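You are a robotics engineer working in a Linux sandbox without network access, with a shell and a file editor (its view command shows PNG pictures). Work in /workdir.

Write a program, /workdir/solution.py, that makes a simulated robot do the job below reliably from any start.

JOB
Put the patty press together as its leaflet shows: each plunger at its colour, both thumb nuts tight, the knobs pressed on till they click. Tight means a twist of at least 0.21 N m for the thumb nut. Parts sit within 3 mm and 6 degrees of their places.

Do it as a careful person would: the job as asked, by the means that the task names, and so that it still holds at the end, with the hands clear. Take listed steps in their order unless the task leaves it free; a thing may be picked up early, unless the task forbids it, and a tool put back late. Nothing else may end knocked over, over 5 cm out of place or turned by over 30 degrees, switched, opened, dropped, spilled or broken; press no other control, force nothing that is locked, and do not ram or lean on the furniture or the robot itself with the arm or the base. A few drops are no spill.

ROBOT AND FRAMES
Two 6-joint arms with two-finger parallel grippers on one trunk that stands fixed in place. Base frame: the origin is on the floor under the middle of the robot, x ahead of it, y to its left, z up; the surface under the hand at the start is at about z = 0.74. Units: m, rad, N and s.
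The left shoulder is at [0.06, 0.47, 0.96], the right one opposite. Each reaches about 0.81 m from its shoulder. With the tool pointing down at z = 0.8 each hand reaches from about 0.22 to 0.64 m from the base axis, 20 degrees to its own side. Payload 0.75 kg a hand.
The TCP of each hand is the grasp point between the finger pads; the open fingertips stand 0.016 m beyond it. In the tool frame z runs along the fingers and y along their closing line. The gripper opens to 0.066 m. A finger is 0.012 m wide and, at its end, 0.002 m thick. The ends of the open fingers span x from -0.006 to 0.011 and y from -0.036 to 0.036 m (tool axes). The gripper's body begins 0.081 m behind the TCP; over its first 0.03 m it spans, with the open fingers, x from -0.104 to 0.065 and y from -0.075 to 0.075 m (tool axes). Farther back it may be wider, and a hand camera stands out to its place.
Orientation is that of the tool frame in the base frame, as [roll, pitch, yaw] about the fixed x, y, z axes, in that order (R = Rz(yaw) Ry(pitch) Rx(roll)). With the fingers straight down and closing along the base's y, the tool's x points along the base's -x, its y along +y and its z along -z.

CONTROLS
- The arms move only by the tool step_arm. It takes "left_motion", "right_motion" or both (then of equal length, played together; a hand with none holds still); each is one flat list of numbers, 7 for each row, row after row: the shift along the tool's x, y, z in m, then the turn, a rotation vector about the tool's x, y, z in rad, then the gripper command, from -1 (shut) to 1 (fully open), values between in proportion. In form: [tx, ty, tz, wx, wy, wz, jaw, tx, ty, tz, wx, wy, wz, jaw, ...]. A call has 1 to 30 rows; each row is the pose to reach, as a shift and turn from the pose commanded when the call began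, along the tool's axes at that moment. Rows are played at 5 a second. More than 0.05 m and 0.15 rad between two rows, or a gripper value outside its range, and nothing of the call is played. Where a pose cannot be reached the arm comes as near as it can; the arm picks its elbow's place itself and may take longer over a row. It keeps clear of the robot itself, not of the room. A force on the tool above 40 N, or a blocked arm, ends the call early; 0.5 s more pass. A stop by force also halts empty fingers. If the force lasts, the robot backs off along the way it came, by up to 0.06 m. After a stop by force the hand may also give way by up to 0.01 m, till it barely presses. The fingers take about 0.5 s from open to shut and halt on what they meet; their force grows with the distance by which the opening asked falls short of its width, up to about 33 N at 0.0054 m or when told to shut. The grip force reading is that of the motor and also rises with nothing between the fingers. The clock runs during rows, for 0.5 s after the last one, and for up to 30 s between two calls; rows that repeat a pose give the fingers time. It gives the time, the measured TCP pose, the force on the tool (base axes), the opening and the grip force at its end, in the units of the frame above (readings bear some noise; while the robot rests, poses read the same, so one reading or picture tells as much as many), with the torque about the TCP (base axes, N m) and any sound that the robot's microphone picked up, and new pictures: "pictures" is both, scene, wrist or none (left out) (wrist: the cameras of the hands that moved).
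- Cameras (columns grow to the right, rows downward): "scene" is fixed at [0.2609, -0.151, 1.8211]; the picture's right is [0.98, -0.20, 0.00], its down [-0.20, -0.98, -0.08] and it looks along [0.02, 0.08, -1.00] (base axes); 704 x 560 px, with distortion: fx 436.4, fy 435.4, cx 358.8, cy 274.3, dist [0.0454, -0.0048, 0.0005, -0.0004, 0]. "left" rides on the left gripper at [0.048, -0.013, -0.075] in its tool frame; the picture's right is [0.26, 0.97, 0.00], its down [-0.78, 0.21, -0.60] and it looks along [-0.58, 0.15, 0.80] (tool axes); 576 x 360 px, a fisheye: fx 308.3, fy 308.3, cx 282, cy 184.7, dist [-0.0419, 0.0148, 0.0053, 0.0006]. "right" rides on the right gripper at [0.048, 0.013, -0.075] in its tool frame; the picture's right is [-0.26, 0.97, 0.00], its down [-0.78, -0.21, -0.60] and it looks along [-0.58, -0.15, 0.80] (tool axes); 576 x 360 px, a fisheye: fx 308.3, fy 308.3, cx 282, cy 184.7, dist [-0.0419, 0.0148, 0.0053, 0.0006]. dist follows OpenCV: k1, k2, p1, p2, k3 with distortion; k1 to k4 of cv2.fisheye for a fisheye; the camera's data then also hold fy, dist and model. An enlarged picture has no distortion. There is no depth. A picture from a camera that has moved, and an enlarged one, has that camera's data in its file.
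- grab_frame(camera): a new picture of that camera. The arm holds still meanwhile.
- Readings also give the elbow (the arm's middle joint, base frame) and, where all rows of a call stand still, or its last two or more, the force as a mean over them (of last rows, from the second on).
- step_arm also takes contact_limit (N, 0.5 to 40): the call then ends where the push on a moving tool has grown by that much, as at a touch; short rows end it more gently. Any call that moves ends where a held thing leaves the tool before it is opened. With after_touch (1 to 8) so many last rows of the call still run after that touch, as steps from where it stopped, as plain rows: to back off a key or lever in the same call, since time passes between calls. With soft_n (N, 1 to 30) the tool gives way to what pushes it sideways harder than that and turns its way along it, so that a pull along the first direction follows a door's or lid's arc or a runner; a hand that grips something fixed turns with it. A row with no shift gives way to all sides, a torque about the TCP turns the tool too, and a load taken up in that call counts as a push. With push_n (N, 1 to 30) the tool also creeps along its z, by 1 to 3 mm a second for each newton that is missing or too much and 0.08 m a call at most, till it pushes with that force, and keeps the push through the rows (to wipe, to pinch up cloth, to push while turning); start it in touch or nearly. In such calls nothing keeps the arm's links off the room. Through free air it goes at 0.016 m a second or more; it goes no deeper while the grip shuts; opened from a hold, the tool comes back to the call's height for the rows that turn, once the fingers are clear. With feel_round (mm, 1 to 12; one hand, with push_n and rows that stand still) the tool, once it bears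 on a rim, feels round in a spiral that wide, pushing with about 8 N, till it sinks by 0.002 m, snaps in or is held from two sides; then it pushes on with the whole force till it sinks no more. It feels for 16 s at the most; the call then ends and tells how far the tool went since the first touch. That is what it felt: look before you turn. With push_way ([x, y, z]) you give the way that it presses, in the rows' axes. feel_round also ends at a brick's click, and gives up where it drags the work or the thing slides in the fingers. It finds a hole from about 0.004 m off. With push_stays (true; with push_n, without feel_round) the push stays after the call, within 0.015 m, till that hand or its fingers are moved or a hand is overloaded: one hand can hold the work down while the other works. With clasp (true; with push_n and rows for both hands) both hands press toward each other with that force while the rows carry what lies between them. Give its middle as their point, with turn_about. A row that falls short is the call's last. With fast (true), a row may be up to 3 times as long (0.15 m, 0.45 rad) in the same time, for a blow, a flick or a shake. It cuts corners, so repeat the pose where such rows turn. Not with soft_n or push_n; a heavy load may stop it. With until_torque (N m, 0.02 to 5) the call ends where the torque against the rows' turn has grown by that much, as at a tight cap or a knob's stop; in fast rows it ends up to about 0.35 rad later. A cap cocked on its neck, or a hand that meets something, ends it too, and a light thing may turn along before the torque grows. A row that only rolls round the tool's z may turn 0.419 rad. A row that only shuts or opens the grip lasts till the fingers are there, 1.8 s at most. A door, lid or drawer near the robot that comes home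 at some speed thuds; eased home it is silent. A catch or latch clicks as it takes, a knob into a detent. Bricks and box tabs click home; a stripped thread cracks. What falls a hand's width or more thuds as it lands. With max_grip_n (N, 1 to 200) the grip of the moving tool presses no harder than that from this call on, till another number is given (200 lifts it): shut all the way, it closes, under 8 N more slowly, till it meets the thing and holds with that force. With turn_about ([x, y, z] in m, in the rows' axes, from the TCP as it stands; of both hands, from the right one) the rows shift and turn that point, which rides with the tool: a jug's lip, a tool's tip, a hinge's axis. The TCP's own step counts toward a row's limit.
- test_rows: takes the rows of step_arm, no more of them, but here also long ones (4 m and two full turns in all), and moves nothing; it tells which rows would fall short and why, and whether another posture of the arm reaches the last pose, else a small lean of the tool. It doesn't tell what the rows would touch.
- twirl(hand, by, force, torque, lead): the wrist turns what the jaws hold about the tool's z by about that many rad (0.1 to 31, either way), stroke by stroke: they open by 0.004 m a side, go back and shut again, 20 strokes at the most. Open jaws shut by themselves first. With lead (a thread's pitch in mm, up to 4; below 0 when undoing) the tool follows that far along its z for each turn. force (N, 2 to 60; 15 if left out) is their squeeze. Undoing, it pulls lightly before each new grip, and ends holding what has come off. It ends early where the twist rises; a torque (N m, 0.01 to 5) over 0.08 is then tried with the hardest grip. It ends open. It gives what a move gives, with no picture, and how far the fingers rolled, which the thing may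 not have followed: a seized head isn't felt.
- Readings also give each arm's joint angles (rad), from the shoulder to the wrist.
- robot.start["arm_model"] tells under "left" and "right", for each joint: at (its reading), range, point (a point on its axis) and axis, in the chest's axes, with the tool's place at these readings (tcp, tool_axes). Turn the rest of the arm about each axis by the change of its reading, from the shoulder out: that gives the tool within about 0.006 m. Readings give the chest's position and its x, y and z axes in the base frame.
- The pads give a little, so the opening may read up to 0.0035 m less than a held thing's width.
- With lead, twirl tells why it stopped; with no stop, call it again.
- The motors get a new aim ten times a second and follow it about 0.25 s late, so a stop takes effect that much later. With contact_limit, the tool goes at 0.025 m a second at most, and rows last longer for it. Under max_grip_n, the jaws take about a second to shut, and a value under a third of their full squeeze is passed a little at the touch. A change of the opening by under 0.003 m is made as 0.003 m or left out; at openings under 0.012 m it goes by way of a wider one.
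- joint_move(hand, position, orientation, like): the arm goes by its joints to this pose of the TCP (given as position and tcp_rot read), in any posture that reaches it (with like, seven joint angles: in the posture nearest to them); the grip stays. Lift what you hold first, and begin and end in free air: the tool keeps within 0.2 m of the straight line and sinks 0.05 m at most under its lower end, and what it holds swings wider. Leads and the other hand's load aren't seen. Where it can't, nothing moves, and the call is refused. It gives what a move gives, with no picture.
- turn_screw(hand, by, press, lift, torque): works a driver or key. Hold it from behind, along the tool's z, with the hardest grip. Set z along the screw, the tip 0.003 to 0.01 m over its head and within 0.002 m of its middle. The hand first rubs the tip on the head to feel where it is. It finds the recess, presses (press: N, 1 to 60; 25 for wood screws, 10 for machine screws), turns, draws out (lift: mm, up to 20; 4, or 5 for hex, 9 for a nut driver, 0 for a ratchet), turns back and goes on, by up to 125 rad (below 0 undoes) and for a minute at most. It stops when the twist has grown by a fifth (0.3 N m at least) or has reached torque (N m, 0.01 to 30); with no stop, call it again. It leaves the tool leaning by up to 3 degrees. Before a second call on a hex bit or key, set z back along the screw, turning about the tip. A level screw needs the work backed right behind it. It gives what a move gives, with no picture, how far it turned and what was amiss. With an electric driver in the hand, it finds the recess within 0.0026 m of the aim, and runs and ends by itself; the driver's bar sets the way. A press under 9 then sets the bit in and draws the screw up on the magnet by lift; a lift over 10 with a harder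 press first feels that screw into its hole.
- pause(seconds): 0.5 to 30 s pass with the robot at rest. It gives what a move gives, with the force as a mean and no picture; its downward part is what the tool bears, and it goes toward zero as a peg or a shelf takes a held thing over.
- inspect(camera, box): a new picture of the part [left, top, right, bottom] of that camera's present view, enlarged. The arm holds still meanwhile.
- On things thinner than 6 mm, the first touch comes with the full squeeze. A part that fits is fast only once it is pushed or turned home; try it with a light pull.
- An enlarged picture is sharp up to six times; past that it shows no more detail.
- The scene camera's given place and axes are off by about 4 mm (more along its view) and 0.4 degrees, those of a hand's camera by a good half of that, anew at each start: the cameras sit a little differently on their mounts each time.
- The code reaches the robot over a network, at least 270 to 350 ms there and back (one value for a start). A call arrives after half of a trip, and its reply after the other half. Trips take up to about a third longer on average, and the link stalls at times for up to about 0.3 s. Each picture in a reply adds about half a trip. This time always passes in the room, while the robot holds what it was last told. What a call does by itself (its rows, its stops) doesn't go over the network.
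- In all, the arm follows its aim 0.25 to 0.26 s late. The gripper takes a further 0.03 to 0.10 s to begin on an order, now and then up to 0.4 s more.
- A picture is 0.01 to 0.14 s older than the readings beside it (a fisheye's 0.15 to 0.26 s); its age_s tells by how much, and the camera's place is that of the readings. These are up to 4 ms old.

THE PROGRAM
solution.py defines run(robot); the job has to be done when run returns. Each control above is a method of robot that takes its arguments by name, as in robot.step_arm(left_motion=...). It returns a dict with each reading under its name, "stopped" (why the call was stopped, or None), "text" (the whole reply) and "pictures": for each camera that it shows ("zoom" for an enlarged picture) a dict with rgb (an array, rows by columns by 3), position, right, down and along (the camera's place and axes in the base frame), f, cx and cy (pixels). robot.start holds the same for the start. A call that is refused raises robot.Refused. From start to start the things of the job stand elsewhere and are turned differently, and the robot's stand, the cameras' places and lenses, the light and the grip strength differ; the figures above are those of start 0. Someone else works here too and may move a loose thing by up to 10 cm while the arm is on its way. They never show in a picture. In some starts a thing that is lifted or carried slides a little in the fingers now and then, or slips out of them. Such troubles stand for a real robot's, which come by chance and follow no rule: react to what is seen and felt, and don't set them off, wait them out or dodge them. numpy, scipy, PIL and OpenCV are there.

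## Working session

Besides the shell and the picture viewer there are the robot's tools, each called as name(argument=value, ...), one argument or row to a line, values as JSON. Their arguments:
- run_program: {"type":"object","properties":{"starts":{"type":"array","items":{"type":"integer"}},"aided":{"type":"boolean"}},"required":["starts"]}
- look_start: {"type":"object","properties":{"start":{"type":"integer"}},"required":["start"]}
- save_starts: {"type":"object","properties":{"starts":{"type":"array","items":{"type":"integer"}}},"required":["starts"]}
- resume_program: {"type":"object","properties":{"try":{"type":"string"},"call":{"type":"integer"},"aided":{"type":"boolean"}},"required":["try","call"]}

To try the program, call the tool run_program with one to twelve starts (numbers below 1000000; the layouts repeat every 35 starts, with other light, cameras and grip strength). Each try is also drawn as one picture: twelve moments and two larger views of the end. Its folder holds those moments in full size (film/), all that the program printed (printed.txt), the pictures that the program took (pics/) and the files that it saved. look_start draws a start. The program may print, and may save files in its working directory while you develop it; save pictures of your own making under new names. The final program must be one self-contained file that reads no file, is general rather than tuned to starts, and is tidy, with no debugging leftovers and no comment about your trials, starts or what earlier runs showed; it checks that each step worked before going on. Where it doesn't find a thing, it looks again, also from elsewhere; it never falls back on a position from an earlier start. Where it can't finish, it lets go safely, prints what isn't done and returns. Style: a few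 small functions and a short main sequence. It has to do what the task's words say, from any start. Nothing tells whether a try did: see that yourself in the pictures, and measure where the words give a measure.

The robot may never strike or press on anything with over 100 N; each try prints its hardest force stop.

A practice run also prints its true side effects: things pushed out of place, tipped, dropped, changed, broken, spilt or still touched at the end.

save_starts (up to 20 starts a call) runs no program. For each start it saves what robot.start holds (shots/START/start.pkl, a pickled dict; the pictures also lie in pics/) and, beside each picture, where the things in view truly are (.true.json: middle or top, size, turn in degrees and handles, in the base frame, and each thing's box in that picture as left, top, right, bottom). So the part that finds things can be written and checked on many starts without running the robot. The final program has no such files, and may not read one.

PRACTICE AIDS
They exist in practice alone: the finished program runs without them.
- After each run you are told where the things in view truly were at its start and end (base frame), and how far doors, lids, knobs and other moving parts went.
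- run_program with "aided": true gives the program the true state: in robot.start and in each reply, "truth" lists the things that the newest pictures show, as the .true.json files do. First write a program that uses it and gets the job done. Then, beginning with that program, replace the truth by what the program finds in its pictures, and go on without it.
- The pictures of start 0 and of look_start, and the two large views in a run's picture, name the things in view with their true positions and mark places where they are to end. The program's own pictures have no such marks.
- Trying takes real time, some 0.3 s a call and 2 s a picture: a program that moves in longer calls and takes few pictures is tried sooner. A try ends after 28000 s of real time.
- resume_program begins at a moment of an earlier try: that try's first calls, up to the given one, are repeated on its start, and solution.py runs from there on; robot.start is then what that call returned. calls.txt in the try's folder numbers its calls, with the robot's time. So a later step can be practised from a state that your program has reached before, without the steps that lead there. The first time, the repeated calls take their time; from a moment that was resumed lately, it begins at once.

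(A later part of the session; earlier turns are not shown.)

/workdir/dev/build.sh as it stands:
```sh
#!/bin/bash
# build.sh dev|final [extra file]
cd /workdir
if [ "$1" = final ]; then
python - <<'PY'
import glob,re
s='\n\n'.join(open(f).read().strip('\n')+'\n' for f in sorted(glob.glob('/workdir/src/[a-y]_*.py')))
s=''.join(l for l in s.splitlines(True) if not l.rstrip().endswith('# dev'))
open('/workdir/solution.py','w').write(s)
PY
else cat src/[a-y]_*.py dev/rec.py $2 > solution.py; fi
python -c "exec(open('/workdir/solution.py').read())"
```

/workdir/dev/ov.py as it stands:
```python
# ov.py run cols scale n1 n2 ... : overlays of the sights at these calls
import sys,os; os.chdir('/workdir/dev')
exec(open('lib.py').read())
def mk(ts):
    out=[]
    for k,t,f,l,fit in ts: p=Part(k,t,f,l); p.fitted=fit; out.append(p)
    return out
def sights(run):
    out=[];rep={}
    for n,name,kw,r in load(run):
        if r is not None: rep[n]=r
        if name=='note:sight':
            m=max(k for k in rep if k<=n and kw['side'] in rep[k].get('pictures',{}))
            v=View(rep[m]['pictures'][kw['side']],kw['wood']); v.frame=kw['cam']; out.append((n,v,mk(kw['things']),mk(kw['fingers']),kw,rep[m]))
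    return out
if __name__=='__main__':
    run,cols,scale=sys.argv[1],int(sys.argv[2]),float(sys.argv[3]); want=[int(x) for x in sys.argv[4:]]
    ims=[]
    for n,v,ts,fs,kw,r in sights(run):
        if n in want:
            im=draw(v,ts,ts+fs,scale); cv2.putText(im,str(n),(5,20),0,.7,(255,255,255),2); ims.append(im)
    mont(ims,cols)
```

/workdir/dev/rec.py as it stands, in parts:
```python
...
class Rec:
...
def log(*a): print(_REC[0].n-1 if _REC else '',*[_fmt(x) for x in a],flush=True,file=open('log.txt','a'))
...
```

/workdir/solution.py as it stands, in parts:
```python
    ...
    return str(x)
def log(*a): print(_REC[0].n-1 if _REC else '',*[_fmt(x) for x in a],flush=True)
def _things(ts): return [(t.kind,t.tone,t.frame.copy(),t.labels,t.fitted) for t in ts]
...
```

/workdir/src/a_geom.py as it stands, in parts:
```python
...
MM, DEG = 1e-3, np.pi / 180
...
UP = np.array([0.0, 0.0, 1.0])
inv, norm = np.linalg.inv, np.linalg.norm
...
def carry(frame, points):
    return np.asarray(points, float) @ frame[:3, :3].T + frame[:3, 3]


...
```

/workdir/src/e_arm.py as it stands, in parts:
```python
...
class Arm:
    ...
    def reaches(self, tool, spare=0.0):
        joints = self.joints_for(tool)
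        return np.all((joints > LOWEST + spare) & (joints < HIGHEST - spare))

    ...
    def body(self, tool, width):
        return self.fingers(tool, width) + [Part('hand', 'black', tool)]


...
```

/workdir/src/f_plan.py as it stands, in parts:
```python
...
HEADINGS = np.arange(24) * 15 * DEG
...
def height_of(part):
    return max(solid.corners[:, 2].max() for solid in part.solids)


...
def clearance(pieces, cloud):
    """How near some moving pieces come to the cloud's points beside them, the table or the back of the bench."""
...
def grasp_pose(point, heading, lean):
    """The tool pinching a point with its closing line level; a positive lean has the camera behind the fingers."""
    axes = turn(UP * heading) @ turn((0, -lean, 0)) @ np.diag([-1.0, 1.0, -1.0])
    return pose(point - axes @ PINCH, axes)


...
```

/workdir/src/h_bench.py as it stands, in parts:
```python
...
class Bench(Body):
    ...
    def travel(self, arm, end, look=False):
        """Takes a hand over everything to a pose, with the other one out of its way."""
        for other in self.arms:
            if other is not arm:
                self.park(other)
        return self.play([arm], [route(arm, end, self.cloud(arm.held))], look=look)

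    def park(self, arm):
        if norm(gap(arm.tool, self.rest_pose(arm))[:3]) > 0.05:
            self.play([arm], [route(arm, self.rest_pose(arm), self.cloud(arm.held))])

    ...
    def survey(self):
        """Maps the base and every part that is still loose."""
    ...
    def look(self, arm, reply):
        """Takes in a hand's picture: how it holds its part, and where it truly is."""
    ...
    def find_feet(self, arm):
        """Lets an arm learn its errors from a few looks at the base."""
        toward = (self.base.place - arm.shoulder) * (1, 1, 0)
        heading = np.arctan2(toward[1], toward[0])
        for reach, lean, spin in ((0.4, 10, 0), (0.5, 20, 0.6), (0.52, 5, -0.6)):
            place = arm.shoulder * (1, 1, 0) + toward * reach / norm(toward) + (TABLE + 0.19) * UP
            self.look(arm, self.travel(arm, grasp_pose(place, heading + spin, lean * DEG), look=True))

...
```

run_program(
  starts=[1,12],
  aided=true,
)

```text
start 1: the program ran to its end; ended at 654 s after 238 calls; force stops 0; side effects: none; picture: runs/011_start1/film.png
truly, at the start (base frame, m): ejector disc middle [0.51, 0.19, 0.747], turned 45.0 degrees; mould ring middle [0.293, -0.1, 0.761], turned -3.0 degrees; red plunger middle [0.471, -0.226, 0.792], turned 58.0 degrees; ejector disc middle [0.698, 0.318, 0.747], turned -28.0 degrees; mould ring middle [0.406, 0.196, 0.761], turned -97.0 degrees; yellow plunger middle [0.38, -0.197, 0.792], turned -93.0 degrees; ejector disc middle [0.51, 0.311, 0.747], turned 173.0 degrees; mould ring middle [0.605, 0.171, 0.761], turned 163.0 degrees; green plunger middle [0.609, -0.202, 0.792], turned 98.0 degrees; bridge bar middle [0.378, 0.006, 0.746], turned -92.0 degrees; spacer tube middle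 [0.574, -0.086, 0.767], turned 65.0 degrees; spacer tube middle [0.623, 0.036, 0.767], turned -101.0 degrees; red plunger knob middle [0.375, -0.301, 0.753], turned 5.0 degrees; yellow plunger knob middle [0.486, -0.32, 0.753], turned -101.0 degrees; green plunger knob middle [0.663, -0.338, 0.753], turned 175.0 degrees; thumb nut middle [0.308, 0.122, 0.747], turned -72.0 degrees
truly, at the end (base frame, m): ejector disc middle [0.47, 0.042, 0.761], turned 31.0 degrees; mould ring middle [0.471, -0.091, 0.775], turned -20.0 degrees; red plunger middle [0.47, 0.042, 0.821], turned 74.0 degrees; mould ring middle [0.471, 0.042, 0.775], turned -109.0 degrees; yellow plunger middle [0.48, 0.016, 0.808], turned -42.0 degrees; ejector disc middle [0.469, -0.025, 0.761], turned 143.0 degrees; mould ring middle [0.469, -0.024, 0.775], turned 147.0 degrees; green plunger middle [0.471, -0.091, 0.821], turned 113.0 degrees; bridge bar middle [0.378, 0.006, 0.746], turned -92.0 degrees; spacer tube middle [0.47, -0.143, 0.781], turned 85.0 degrees; spacer tube middle [0.337, 0.168, 0.751], turned -140.0 degrees; red plunger knob middle [0.375, -0.301, 0.753], turned 5.0 degrees; yellow plunger knob middle [0.486, -0.32, 0.753], turned -101.0 degrees; green plunger knob middle [0.663, -0.338, 0.753], turned 175.0 degrees; thumb nut middle [0.308, 0.122, 0.747], turned -72.0 degrees; thumb nut middle [0.271, -0.181, 0.747], turned 22.0 degrees
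13 0.00 0.00 0.00 0.00]
197 mount [0.68 0.65] [-0.70 -0.34 -0.09]
197 locate left 0.54 331 [0.38 -0.12 -1.33 0.05 0.08 -0.07] [0.21 0.27 0.67 0.13 0.21 0.08]
197 refit spacer 0.83 [-0.03 -0.03 0.00 0.00 0.00 0.00]
198 align 0 [[-0.65 -0.23 -0.79 0.81 4.41 4.08]] [-0.04]
199 lower 14.41 [[0.95 -0.97]]
200 lower 5.87 [[0.15 -1.36]]
201 lower -0.53 [[-0.25 0.84]]
202 closed 21.20 [0.42 -0.44 1.03]
203 route 28.31 7
204 grip spacer 0.66 [39] [3.04 -1.77 2.68 -2.12 -2.40 -0.01]
204 locate left 0.54 471 [-1.21 -0.31 1.68 0.44 -0.79 -0.53] [0.52 0.53 0.72 0.16 0.18 0.13]
205 grip spacer 0.70 [39] [0.89 -3.10 -0.55 -3.22 -1.03 0.00]
205 locate left 0.50 463 [0.91 -1.14 1.48 -0.11 0.01 0.49] [0.39 0.45 0.62 0.15 0.15 0.11]
207 align 1 [[-0.06 -0.15 -0.83 0.49 5.29 1.46]] [-0.25]
208 lower 87.81 [[1.88 -1.03]]
210 mount [0.62 0.64] [-0.33 -0.17 -0.07]
210 locate left 0.55 574 [-1.05 -0.69 0.80 0.07 -0.12 0.25] [0.47 0.47 0.66 0.14 0.16 0.11]
210 refit spacer 0.00 [0.00 0.00 0.00 0.00 0.00 0.00]
210 placed spacer 87.81 0.00
210 plan spacer right [inf 1.03] lean -14.00 rolls -0.14 -0.47 
210 route 40.00 1
211 route 36.23 1
213 mount [0.64 0.66] [2.82 0.84 -0.06]
213 locate right 0.36 225 [0.46 0.26 -4.06 -0.10 0.11 0.02] [0.49 0.40 0.64 0.22 0.24 0.19]
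213 refit spacer 0.97 [0.02 0.03 0.00 0.00 0.00 0.00]
214 mount [0.64 0.68] [2.65 0.89 -0.08]
214 locate right 0.46 218 [1.04 0.66 4.40 0.11 -0.14 0.39] [0.34 0.26 0.37 0.18 0.24 0.17]
214 refit spacer 0.99 [-0.02 -0.02 0.00 0.00 0.00 0.00]
219 align 4 [[0.19 1.29 2.35 3.84 -0.99 1.27]] [0.11]
220 lower 3.73 [[0.34 -0.70]]
221 lower -1.08 [[0.38 -0.26]]
222 closed 22.00 [0.31 -0.31 1.61]
223 route 20.00 5
224 grip spacer 0.97 [69] [-0.35 -0.27 2.84 1.85 -1.24 0.00]
224 locate right 0.55 444 [-2.88 -1.14 -0.54 -0.23 0.08 -0.41] [0.63 0.55 0.68 0.17 0.22 0.12]
225 grip spacer 0.97 [67] [-0.09 -0.37 0.85 0.40 -0.29 0.00]
225 locate right 0.55 435 [-0.06 0.09 -0.29 -0.07 0.04 -0.03] [0.54 0.46 0.56 0.15 0.20 0.10]
228 align 2 [[-0.14 -0.56 -0.53 -1.74 1.67 -3.52]] [0.11]
229 lower 85.17 [[-0.77 -0.41]]
230 lower 82.74 [[-0.04 0.06]]
231 lower 77.67 [[-0.19 -0.29]]
232 lower 70.92 [[-1.94 -1.49]]
233 lower 59.95 [[-0.91 -0.01]]
234 lower 48.77 [[-1.47 -0.18]]
235 lower 44.60 [[-1.94 -0.25]]
237 mount [0.62 0.69] [2.98 0.94 -0.36]
237 locate right 0.57 453 [0.79 -0.18 1.76 -0.04 -0.16 0.06] [0.45 0.35 0.50 0.14 0.19 0.09]
237 refit spacer 1.00 [-0.83 -0.01 0.07 -0.08 0.02 -0.00]
237 placed spacer 44.60 1.00
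237 route 27.70 1

start 12: the program ran to its end; ended at 672 s after 263 calls; force stops 0; side effects: none; picture: runs/011_start12/film.png
truly, at the start (base frame, m): ejector disc middle [0.305, 0.346, 0.747], turned -120.0 degrees; mould ring middle [0.391, 0.484, 0.761], turned -175.0 degrees; red plunger middle [0.472, -0.081, 0.792], turned 24.0 degrees; ejector disc middle [0.492, 0.407, 0.747], turned -10.0 degrees; mould ring middle [0.601, 0.467, 0.761], turned -133.0 degrees; yellow plunger middle [0.346, -0.058, 0.792], turned 131.0 degrees; ejector disc middle [0.29, 0.249, 0.747], turned 113.0 degrees; mould ring middle [0.616, 0.361, 0.761], turned 119.0 degrees; green plunger middle [0.607, 0.024, 0.792], turned 70.0 degrees; bridge bar middle [0.375, 0.138, 0.746], turned -85.0 degrees; spacer tube middle [0.568, 0.147, 0.767], turned 114.0 degrees; spacer tube middle [0.544, 0.348, 0.767], turned -4.0 degrees; red plunger knob middle [0.482, -0.182, 0.753], turned 69.0 degrees; yellow plunger knob middle [0.394, -0.171, 0.753], turned 6.0 degrees; green plunger knob middle [0.547, -0.11, 0.753], turned 105.0 degrees; thumb nut middle [0.298, 0.145, 0.747], turned -17.0 degrees
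truly, at the end (base frame, m): mould ring middle [0.469, 0.192, 0.775], turned 155.0 degrees; red plunger middle [0.436, 0.218, 0.809], turned 48.0 degrees; ejector disc middle [0.469, 0.059, 0.761], turned -53.0 degrees; mould ring middle [0.471, 0.124, 0.775], turned 180.0 degrees; yellow plunger middle [0.471, 0.124, 0.821], turned 146.0 degrees; ejector disc middle [0.47, 0.192, 0.761], turned 129.0 degrees; mould ring middle [0.469, 0.059, 0.775], turned 90.0 degrees; green plunger middle [0.435, 0.084, 0.809], turned 67.0 degrees; bridge bar middle [0.375, 0.138, 0.746], turned -85.0 degrees; spacer tube middle [0.47, 0.007, 0.781], turned 158.0 degrees; spacer tube middle [0.469, 0.243, 0.781], turned -20.0 degrees; red plunger knob middle [0.482, -0.182, 0.753], turned 69.0 degrees; yellow plunger knob middle [0.394, -0.171, 0.753], turned 6.0 degrees; green plunger knob middle [0.547, -0.11, 0.753], turned 105.0 degrees; thumb nut middle [0.298, 0.145, 0.747], turned -17.0 degrees; thumb nut middle [0.31, 0.047, 0.747], turned -3.0 degrees
0.16 0.02 0.06] [0.31 0.30 0.31 0.17 0.20 0.18]
221 refit spacer 0.99 [-0.06 0.02 0.00 0.00 0.00 0.00]
224 align 2 [[-1.04 0.00 -0.21 0.15 4.71 0.73]] [0.17]
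225 lower 6.53 [[-1.19 0.37]]
226 lower 0.04 [[-0.22 0.20]]
227 closed 21.50 [0.70 -0.24 0.58]
228 route 22.85 8
229 grip spacer 0.92 [77] [-0.20 1.43 1.68 -0.05 -3.09 0.00]
229 locate left 0.46 358 [-0.97 0.48 2.86 -0.10 -0.52 0.21] [0.58 0.68 0.46 0.17 0.22 0.14]
230 grip spacer 0.97 [73] [0.07 -0.47 0.05 -0.11 -0.27 0.00]
230 locate left 0.50 413 [-1.30 0.18 -0.79 0.28 -0.14 0.01] [0.46 0.48 0.38 0.13 0.19 0.11]
233 align 2 [[0.54 -0.07 0.30 2.47 -1.34 0.31]] [1.20]
234 lower 84.25 [[-0.44 0.88]]
235 lower 79.44 [[0.05 0.91]]
236 lower 76.38 [[-0.77 -0.28]]
237 lower 74.53 [[-0.58 0.23]]
239 mount [0.67 0.63] [-0.99 -1.85 -1.25]
239 locate left 0.54 426 [-0.41 0.27 0.41 0.00 -0.08 0.04] [0.45 0.40 0.38 0.12 0.17 0.10]
239 refit spacer 0.91 [0.14 0.03 0.03 -0.00 0.02 -0.00]
239 placed spacer 74.53 0.91
239 plan spacer left [0.35 inf] lean 0.00 rolls 0.53 0.54 
239 route 22.42 3
240 mount [0.67 0.64] [-1.19 -0.66 -1.01]
240 locate left 0.51 175 [-0.59 -1.06 1.34 -0.40 0.14 0.06] [0.58 0.43 0.82 0.23 0.29 0.16]
240 refit spacer 0.74 [0.05 0.06 0.00 0.00 0.00 0.00]
241 mount [0.68 0.62] [-1.20 -0.73 -1.04]
241 locate left 0.72 124 [1.98 -0.63 -1.66 -0.36 0.09 -0.03] [0.47 0.30 0.70 0.20 0.28 0.14]
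241 refit spacer 0.80 [-0.12 -0.15 0.00 0.00 0.00 0.00]
243 align 1 [[-0.23 -0.38 -0.01 1.78 0.62 -2.18]] [0.72]
244 lower 9.46 [[1.66 0.99]]
245 lower -0.23 [[1.05 0.08]]
246 closed 21.50 [1.40 0.97 0.12]
247 route 20.91 6
248 grip spacer 0.92 [57] [0.52 0.79 2.51 -0.65 -1.08 0.00]
248 locate left 0.56 380 [0.49 1.09 0.85 0.34 0.06 0.13] [0.75 0.60 0.93 0.21 0.24 0.13]
249 grip spacer 0.96 [56] [0.20 -0.13 0.17 -0.15 -0.24 0.00]
249 locate left 0.57 377 [0.04 -0.42 0.75 0.16 0.06 -0.05] [0.67 0.54 0.77 0.20 0.23 0.10]
250 align 0 [[-0.26 0.11 -0.04 -1.80 -0.39 0.74]] [1.00]
251 lower 84.03 [[-0.63 0.11]]
252 lower 79.33 [[0.43 1.04]]
253 lower 75.25 [[-0.33 1.17]]
254 lower 63.96 [[-0.60 -0.57]]
255 lower 51.43 [[-0.42 0.42]]
256 lower 38.45 [[-0.72 0.13]]
257 lower 26.77 [[-0.99 0.08]]
258 lower 15.57 [[-1.00 0.37]]
259 lower 4.18 [[-1.11 0.17]]
260 lower 4.09 [[-1.01 0.09]]
262 mount [0.67 0.63] [-0.94 -0.21 -0.59]
262 locate left 0.48 369 [1.05 -0.12 -2.05 -0.01 0.38 0.06] [0.40 0.33 0.45 0.20 0.19 0.11]
262 refit spacer 0.71 [-0.80 0.29 0.07 0.02 0.13 -0.00]
262 placed spacer 4.09 0.71
262 route 22.62 3
```

```bash
cd /workdir && sed -i "s/^def log(\*a): print(_REC\[0\].n-1 if _REC else '',\*\[_fmt(x) for x in a\],flush=True)/def log(*a): print(_REC[0].n-1 if _REC else '',*[_fmt(x) for x in a],flush=True,file=open('log.txt','a'))/" dev/rec.py && grep -n "^def log" dev/rec.py; awk '/plan .* plunger/{f=1} /plan spacer/{f=0} f' runs/011_start12/printed.txt | grep -v -E "mount|route" | cut -c1-110
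```

```text
27:def log(*a): print(_REC[0].n-1 if _REC else '',*[_fmt(x) for x in a],flush=True,file=open('log.txt','a'))
155 plan green plunger left [2.71 4.21] lean -35.00 rolls 0.16 0.00 
156 locate left 0.80 38 [-2.43 -3.28 1.87 -0.59 0.25 -0.00] [1.16 0.74 1.24 0.18 0.28 0.21]
156 refit green plunger 0.69 [0.14 -0.12 0.00 0.00 0.00 0.00]
157 locate left 0.60 103 [0.20 0.78 -7.73 0.32 0.41 -0.13] [0.76 0.48 0.71 0.18 0.25 0.18]
157 refit green plunger 0.51 [-0.09 -1.65 0.00 0.00 0.00 0.00]
159 align 1 [[0.37 0.10 0.20 -2.89 -5.96 0.99]] [-1.90]
160 lower 16.46 [[-2.48 -0.16]]
161 lower -4.07 [[-2.57 -0.06]]
162 closed 10.50 [-2.02 -0.23 -4.12]
164 grip green plunger 0.41 [94] [-10.82 4.36 2.40 0.29 1.10 0.01]
164 locate left 0.93 184 [0.99 1.47 2.44 -0.11 -0.39 -0.28] [0.61 0.69 0.53 0.17 0.23 0.14]
165 grip green plunger 0.46 [94] [-5.34 5.82 2.14 2.42 1.20 -0.01]
165 locate left 0.89 149 [0.59 -0.01 0.38 -0.12 -0.05 0.00] [0.52 0.64 0.48 0.16 0.21 0.13]
170 align 4 [[-5.86 5.19 -20.71 33.63 34.23 -3.49]] [-3.00]
171 lower 51.69 [[1.23 -1.86]]
173 locate left 0.90 79 [-0.72 0.49 -0.69 0.02 -0.00 -0.04] [0.67 0.79 0.66 0.16 0.22 0.15]
173 refit green plunger 0.00 [0.00 0.00 0.00 0.00 0.00 0.00]
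173 placed green plunger 51.69 0.00
173 plan red plunger left [2.12 inf] lean -35.00 rolls -0.26 -0.34 
174 locate left 0.76 85 [-0.23 2.61 1.35 0.12 -0.26 0.28] [0.88 0.69 0.93 0.21 0.25 0.25]
174 refit red plunger 0.48 [0.94 0.52 0.00 0.00 0.00 0.00]
175 locate left 0.67 120 [0.46 -1.22 -0.16 -0.34 -0.22 0.09] [0.69 0.50 0.60 0.16 0.20 0.18]
175 refit red plunger 0.49 [0.52 -0.01 0.00 0.00 0.00 0.00]
176 align 0 [[0.24 1.13 0.27 2.96 -3.45 1.20]] [-0.38]
177 lower 22.38 [[0.24 -0.15]]
178 lower 8.21 [[0.00 1.57]]
179 lower -0.72 [[-0.29 0.01]]
180 closed 10.50 [0.70 0.06 -0.81]
182 grip red plunger 0.64 [99] [-4.06 3.30 3.29 -1.30 -4.46 -0.01]
182 locate left 0.60 243 [-0.08 -2.17 -0.00 0.30 0.29 -0.11] [0.58 0.55 0.41 0.13 0.23 0.11]
183 grip red plunger 0.83 [92] [-1.80 0.20 2.20 -1.08 -2.67 -0.01]
183 locate left 0.56 310 [0.59 -0.79 0.35 -0.03 0.16 0.06] [0.51 0.42 0.35 0.11 0.22 0.09]
188 align 4 [[-2.40 1.41 -4.03 5.35 8.71 0.64]] [-3.00]
189 lower 35.03 [[2.67 -1.39]]
191 locate left 0.66 242 [-2.02 -0.26 -0.35 -0.12 0.18 -0.06] [0.65 0.51 0.50 0.11 0.22 0.10]
191 refit red plunger 0.00 [0.00 0.00 0.00 0.00 0.00 0.00]
191 placed red plunger 35.03 0.00
191 plan yellow plunger left [0.34 5.27] lean -14.00 rolls -0.92 -0.85 
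192 locate left 0.60 628 [1.83 1.42 0.80 0.05 -0.33 0.11] [0.48 0.38 0.52 0.11 0.16 0.09]
192 refit yellow plunger 0.78 [-0.04 -0.07 0.00 0.00 0.00 0.00]
193 locate left 0.61 598 [0.23 -0.91 1.86 0.01 -0.08 0.09] [0.35 0.25 0.43 0.09 0.13 0.07]
193 refit yellow plunger 0.78 [0.05 -0.00 0.00 0.00 0.00 0.00]
198 align 4 [[-1.39 0.34 -2.88 5.49 7.55 -0.48]] [2.18]
199 lower 31.27 [[1.00 0.08]]
200 lower 20.27 [[1.01 -0.08]]
201 lower 10.90 [[0.62 -0.54]]
202 lower 5.19 [[0.53 -0.43]]
203 lower 2.14 [[0.95 -1.31]]
204 lower 3.58 [[0.83 -0.73]]
205 closed 10.50 [0.94 -0.83 3.79]
207 grip yellow plunger 0.69 [108] [-0.37 0.37 1.06 -0.39 0.13 -0.00]
207 locate left 0.53 370 [-0.90 -0.10 -0.08 -0.12 0.30 -0.07] [0.53 0.39 0.45 0.12 0.20 0.09]
208 grip yellow plunger 0.69 [106] [0.14 0.16 0.29 0.17 0.21 -0.00]
208 locate left 0.51 409 [-0.25 0.38 0.08 0.10 0.27 0.06] [0.42 0.28 0.37 0.10 0.18 0.08]
213 align 4 [[-0.01 -0.28 -0.71 0.06 -2.80 -2.61]] [-0.42]
214 lower 26.61 [[1.02 -0.05]]
215 lower 20.51 [[-0.47 0.26]]
216 lower 14.91 [[-0.87 0.64]]
217 lower 1.25 [[0.88 -0.50]]
219 locate left 0.50 486 [0.70 -0.02 -0.11 -0.21 0.00 -0.14] [0.42 0.27 0.38 0.09 0.16 0.07]
219 refit yellow plunger 0.36 [1.30 -0.17 0.10 0.03 0.25 -0.00]
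219 placed yellow plunger 1.25 0.36
```

```bash
cd /workdir && python dev/ov.py 011_start12 3 1.15 157 164 165 175 182 183 193 208 219
```

```text
(no output)
```

View /workdir/pics/a.png

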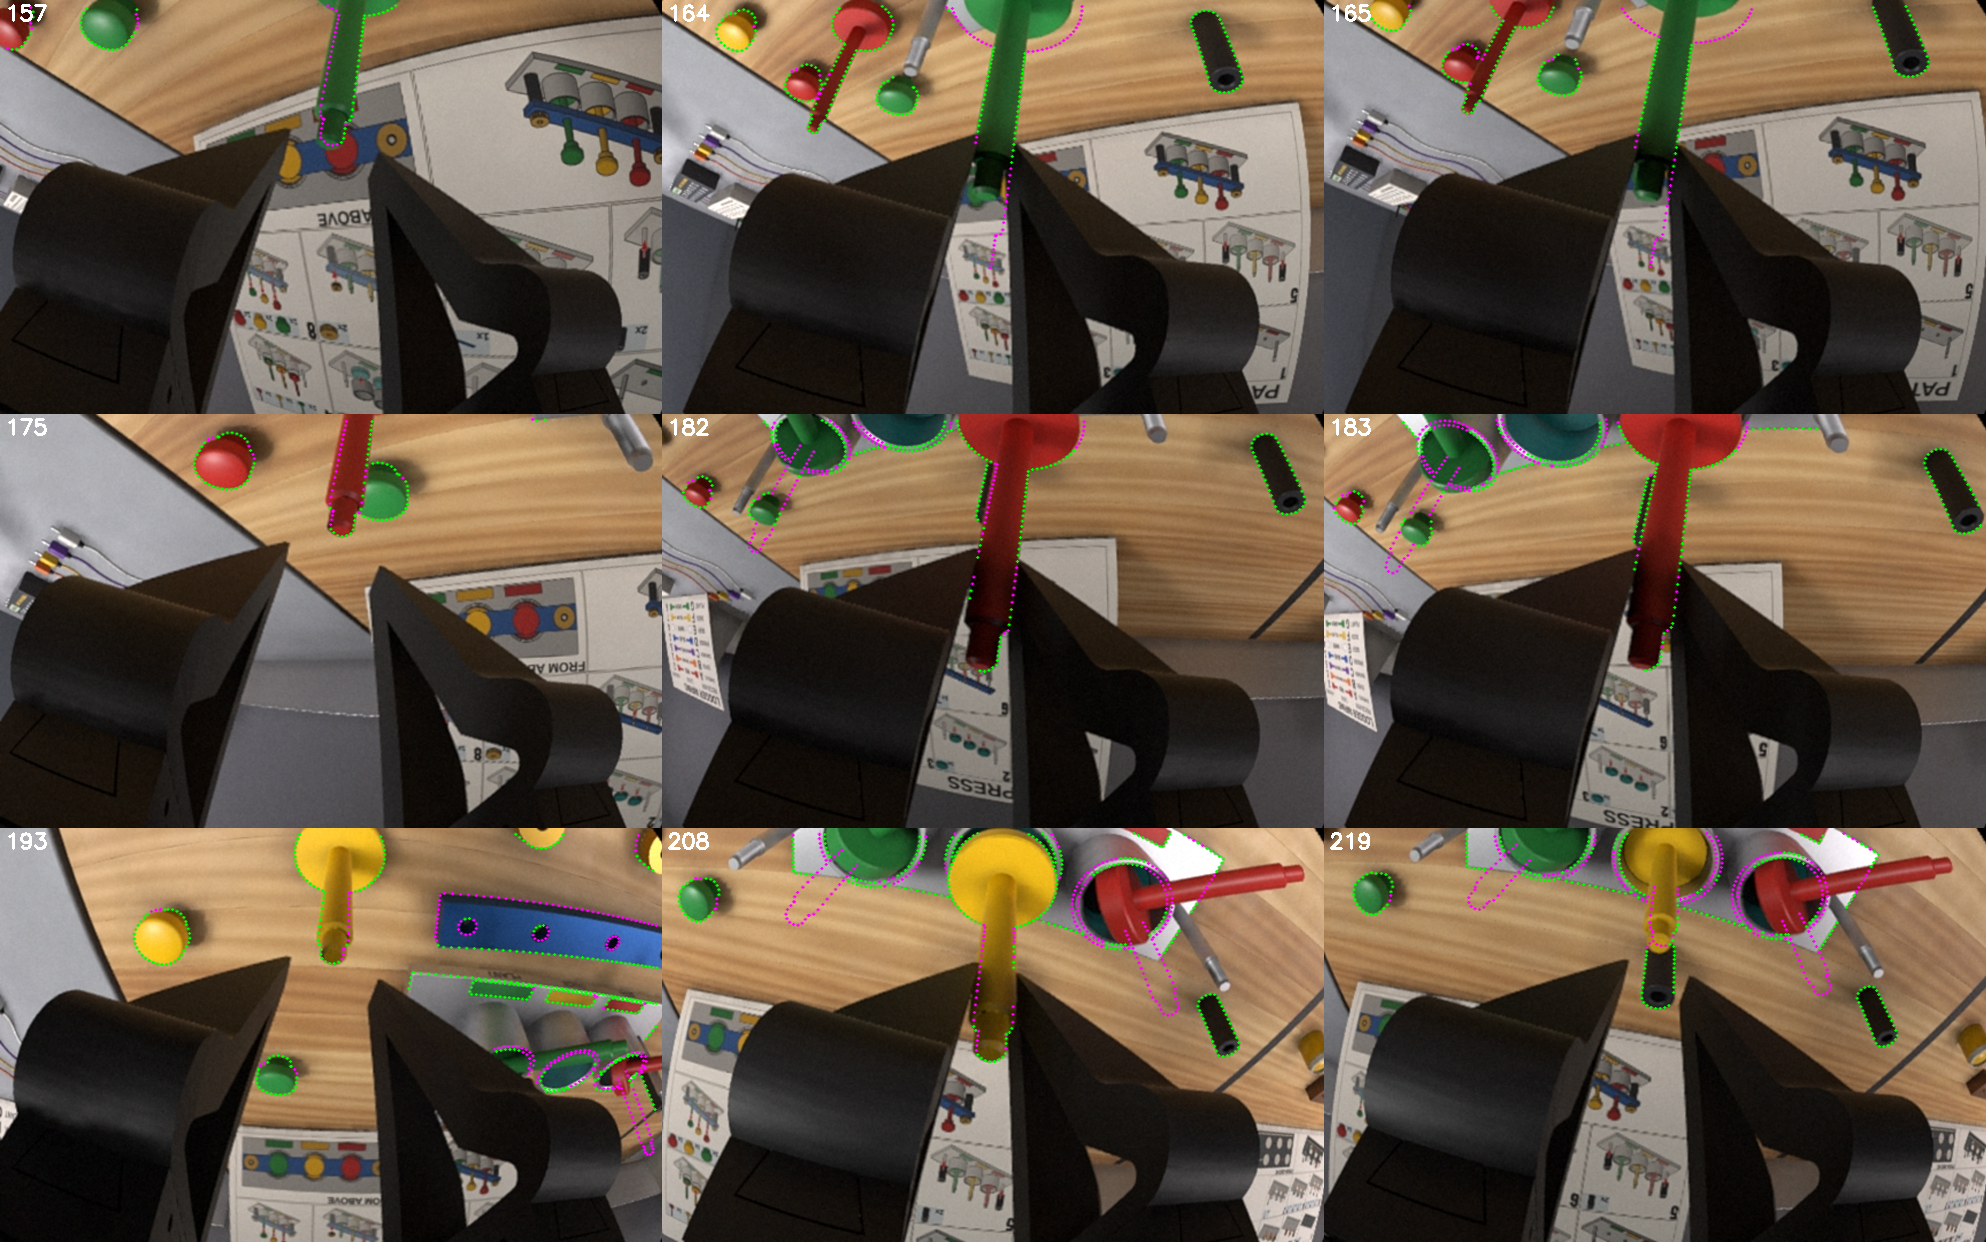

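```bash
cd /workdir
cat > dev/e6.py <<'EOF'
def run(robot):
    robot=Rec(robot); b=Bench(robot); b.survey(); rng=np.random.default_rng(1)
    for arm in b.arms: b.find_feet(arm)
    for arm in b.arms[::-1]:
        mine=[p for p in b.parts if min(b.arms,key=lambda a:norm(p.place-a.shoulder)) is arm]
        done=set(); targets=[]
        for p in sorted(mine,key=lambda p:norm(p.place-arm.shoulder)):
            if p.kind not in done and norm((p.place-arm.shoulder)[:2])<.6:
                done.add(p.kind); pt=p.place if p.kind!='bar' else carry(p.frame,(0,.1*np.sign(arm.shoulder[1]),0))
                targets.append((pt+UP*(height_of(p)+.022),(-25,0,30)))
        s=np.sign(arm.shoulder[1])
        targets+=[(carry(b.base.frame,(0,s*.1185,.125)),(-20,15,30)),(carry(b.base.frame,(0,s*.045,.07)),(-25,25))]
        cloud=b.cloud()
        for pt,leans in targets:
            for lean in leans:
                arm.opening=float(rng.choice([.066,.05,.035,.02]))
                T=[grasp_pose(pt,h,lean*DEG) for h in HEADINGS]
                T=[t for t in T if arm.reaches(t,.05) and clearance(arm.body(t,.066),cloud)>.012]
                if T:
                    t=T[rng.integers(len(T))]; b.look(arm,b.travel(arm,t,look=True))
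    for arm in b.arms: b.park(arm)
EOF
dev/build.sh dev dev/e6.py
```

```text
(no output)
```

run_program(
  starts=[0,3,7],
  aided=true,
)

```text
start 0: the program ran to its end; ended at 325 s after 70 calls; force stops 0; side effects: none; picture: runs/012_start0/film.png
truly, at the start (base frame, m): ejector disc middle [0.317, 0.313, 0.747], turned 155.0 degrees; mould ring middle [0.311, 0.184, 0.761], turned -77.0 degrees; red plunger middle [0.441, -0.222, 0.792], turned -107.0 degrees; ejector disc middle [0.407, 0.289, 0.747], turned 10.0 degrees; mould ring middle [0.561, 0.201, 0.761], turned 62.0 degrees; yellow plunger middle [0.316, -0.254, 0.792], turned -123.0 degrees; ejector disc middle [0.681, 0.157, 0.747], turned 39.0 degrees; mould ring middle [0.412, 0.183, 0.761], turned 85.0 degrees; green plunger middle [0.655, -0.134, 0.792], turned -105.0 degrees; bridge bar middle [0.358, -0.029, 0.746], turned -94.0 degrees; spacer tube middle [0.625, 0.029, 0.767], turned -174.0 degrees; spacer tube middle [0.566, -0.005, 0.767], turned 176.0 degrees; red plunger knob middle [0.303, -0.328, 0.753], turned -73.0 degrees; yellow plunger knob middle [0.429, -0.333, 0.753], turned -121.0 degrees; green plunger knob middle [0.507, -0.304, 0.753], turned -120.0 degrees; thumb nut middle [0.291, 0.08, 0.747], turned -25.0 degrees
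truly, at the end (base frame, m): ejector disc middle [0.317, 0.313, 0.747], turned 155.0 degrees; mould ring middle [0.311, 0.184, 0.761], turned -77.0 degrees; red plunger middle [0.441, -0.222, 0.792], turned -107.0 degrees; ejector disc middle [0.407, 0.289, 0.747], turned 10.0 degrees; mould ring middle [0.561, 0.201, 0.761], turned 62.0 degrees; yellow plunger middle [0.316, -0.254, 0.792], turned -123.0 degrees; ejector disc middle [0.681, 0.157, 0.747], turned 39.0 degrees; mould ring middle [0.412, 0.183, 0.761], turned 85.0 degrees; green plunger middle [0.655, -0.134, 0.792], turned -105.0 degrees; bridge bar middle [0.358, -0.029, 0.746], turned -94.0 degrees; spacer tube middle [0.625, 0.029, 0.767], turned -174.0 degrees; spacer tube middle [0.566, -0.005, 0.767], turned 176.0 degrees; red plunger knob middle [0.303, -0.328, 0.753], turned -73.0 degrees; yellow plunger knob middle [0.429, -0.333, 0.753], turned -121.0 degrees; green plunger knob middle [0.507, -0.304, 0.753], turned -120.0 degrees; thumb nut middle [0.291, 0.08, 0.747], turned -25.0 degrees

start 3: the program ran to its end; ended at 309 s after 66 calls; force stops 0; side effects: none; picture: runs/012_start3/film.png
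truly, at the start (base frame, m): ejector disc middle [0.301, 0.147, 0.747], turned -124.0 degrees; mould ring middle [0.614, 0.144, 0.761], turned 99.0 degrees; red plunger middle [0.451, -0.081, 0.792], turned -132.0 degrees; ejector disc middle [0.359, 0.458, 0.747], turned 124.0 degrees; mould ring middle [0.373, 0.366, 0.761], turned -56.0 degrees; yellow plunger middle [0.364, -0.166, 0.792], turned 99.0 degrees; ejector disc middle [0.675, 0.318, 0.747], turned -165.0 degrees; mould ring middle [0.581, 0.237, 0.761], turned -63.0 degrees; green plunger middle [0.529, -0.075, 0.792], turned 164.0 degrees; bridge bar middle [0.371, 0.065, 0.746], turned -90.0 degrees; spacer tube middle [0.665, -0.105, 0.767], turned -166.0 degrees; spacer tube middle [0.58, 0.31, 0.767], turned -89.0 degrees; red plunger knob middle [0.291, -0.208, 0.753], turned -43.0 degrees; yellow plunger knob middle [0.43, -0.16, 0.753], turned -115.0 degrees; green plunger knob middle [0.619, -0.173, 0.753], turned 42.0 degrees; thumb nut middle [0.303, 0.239, 0.747], turned -1.0 degrees
truly, at the end (base frame, m): ejector disc middle [0.301, 0.147, 0.747], turned -124.0 degrees; mould ring middle [0.614, 0.144, 0.761], turned 99.0 degrees; red plunger middle [0.451, -0.081, 0.792], turned -132.0 degrees; ejector disc middle [0.359, 0.458, 0.747], turned 124.0 degrees; mould ring middle [0.373, 0.366, 0.761], turned -56.0 degrees; yellow plunger middle [0.364, -0.166, 0.792], turned 99.0 degrees; ejector disc middle [0.675, 0.318, 0.747], turned -165.0 degrees; mould ring middle [0.581, 0.237, 0.761], turned -63.0 degrees; green plunger middle [0.529, -0.075, 0.792], turned 164.0 degrees; bridge bar middle [0.371, 0.065, 0.746], turned -90.0 degrees; spacer tube middle [0.665, -0.105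, 0.767], turned -166.0 degrees; spacer tube middle [0.58, 0.31, 0.767], turned -89.0 degrees; red plunger knob middle [0.291, -0.208, 0.753], turned -43.0 degrees; yellow plunger knob middle [0.43, -0.16, 0.753], turned -115.0 degrees; green plunger knob middle [0.619, -0.173, 0.753], turned 42.0 degrees; thumb nut middle [0.303, 0.239, 0.747], turned -1.0 degrees

start 7: the program ran to its end; ended at 309 s after 65 calls; force stops 0; side effects: none; picture: runs/012_start7/film.png
truly, at the start (base frame, m): ejector disc middle [0.536, 0.426, 0.747], turned 20.0 degrees; mould ring middle [0.641, 0.01, 0.761], turned 63.0 degrees; red plunger middle [0.457, -0.145, 0.792], turned -98.0 degrees; ejector disc middle [0.619, 0.433, 0.747], turned 124.0 degrees; mould ring middle [0.669, 0.281, 0.761], turned -30.0 degrees; yellow plunger middle [0.351, -0.064, 0.792], turned -82.0 degrees; ejector disc middle [0.437, 0.364, 0.747], turned -34.0 degrees; mould ring middle [0.312, 0.431, 0.761], turned -103.0 degrees; green plunger middle [0.674, -0.068, 0.792], turned 175.0 degrees; bridge bar middle [0.412, 0.129, 0.746], turned -100.0 degrees; spacer tube middle [0.332, 0.029, 0.767], turned -145.0 degrees; spacer tube middle [0.654, -0.183, 0.767], turned -157.0 degrees; red plunger knob middle [0.355, -0.213, 0.753], turned -134.0 degrees; yellow plunger knob middle [0.43, -0.218, 0.753], turned 45.0 degrees; green plunger knob middle [0.567, -0.158, 0.753], turned -71.0 degrees; thumb nut middle [0.328, 0.158, 0.747], turned 101.0 degrees
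truly, at the end (base frame, m): ejector disc middle [0.536, 0.426, 0.747], turned 20.0 degrees; mould ring middle [0.641, 0.01, 0.761], turned 63.0 degrees; red plunger middle [0.457, -0.145, 0.792], turned -98.0 degrees; ejector disc middle [0.619, 0.433, 0.747], turned 124.0 degrees; mould ring middle [0.669, 0.281, 0.761], turned -30.0 degrees; yellow plunger middle [0.351, -0.064, 0.792], turned -82.0 degrees; ejector disc middle [0.437, 0.364, 0.747], turned -34.0 degrees; mould ring middle [0.312, 0.431, 0.761], turned -103.0 degrees; green plunger middle [0.674, -0.068, 0.792], turned 175.0 degrees; bridge bar middle [0.412, 0.129, 0.746], turned -100.0 degrees; spacer tube middle [0.332, 0.029, 0.767], turned -145.0 degrees; spacer tube middle [0.654, -0.183, 0.767], turned -157.0 degrees; red plunger knob middle [0.355, -0.213, 0.753], turned -134.0 degrees; yellow plunger knob middle [0.43, -0.218, 0.753], turned 45.0 degrees; green plunger knob middle [0.567, -0.158, 0.753], turned -71.0 degrees; thumb nut middle [0.328, 0.158, 0.747], turned 101.0 degrees
```

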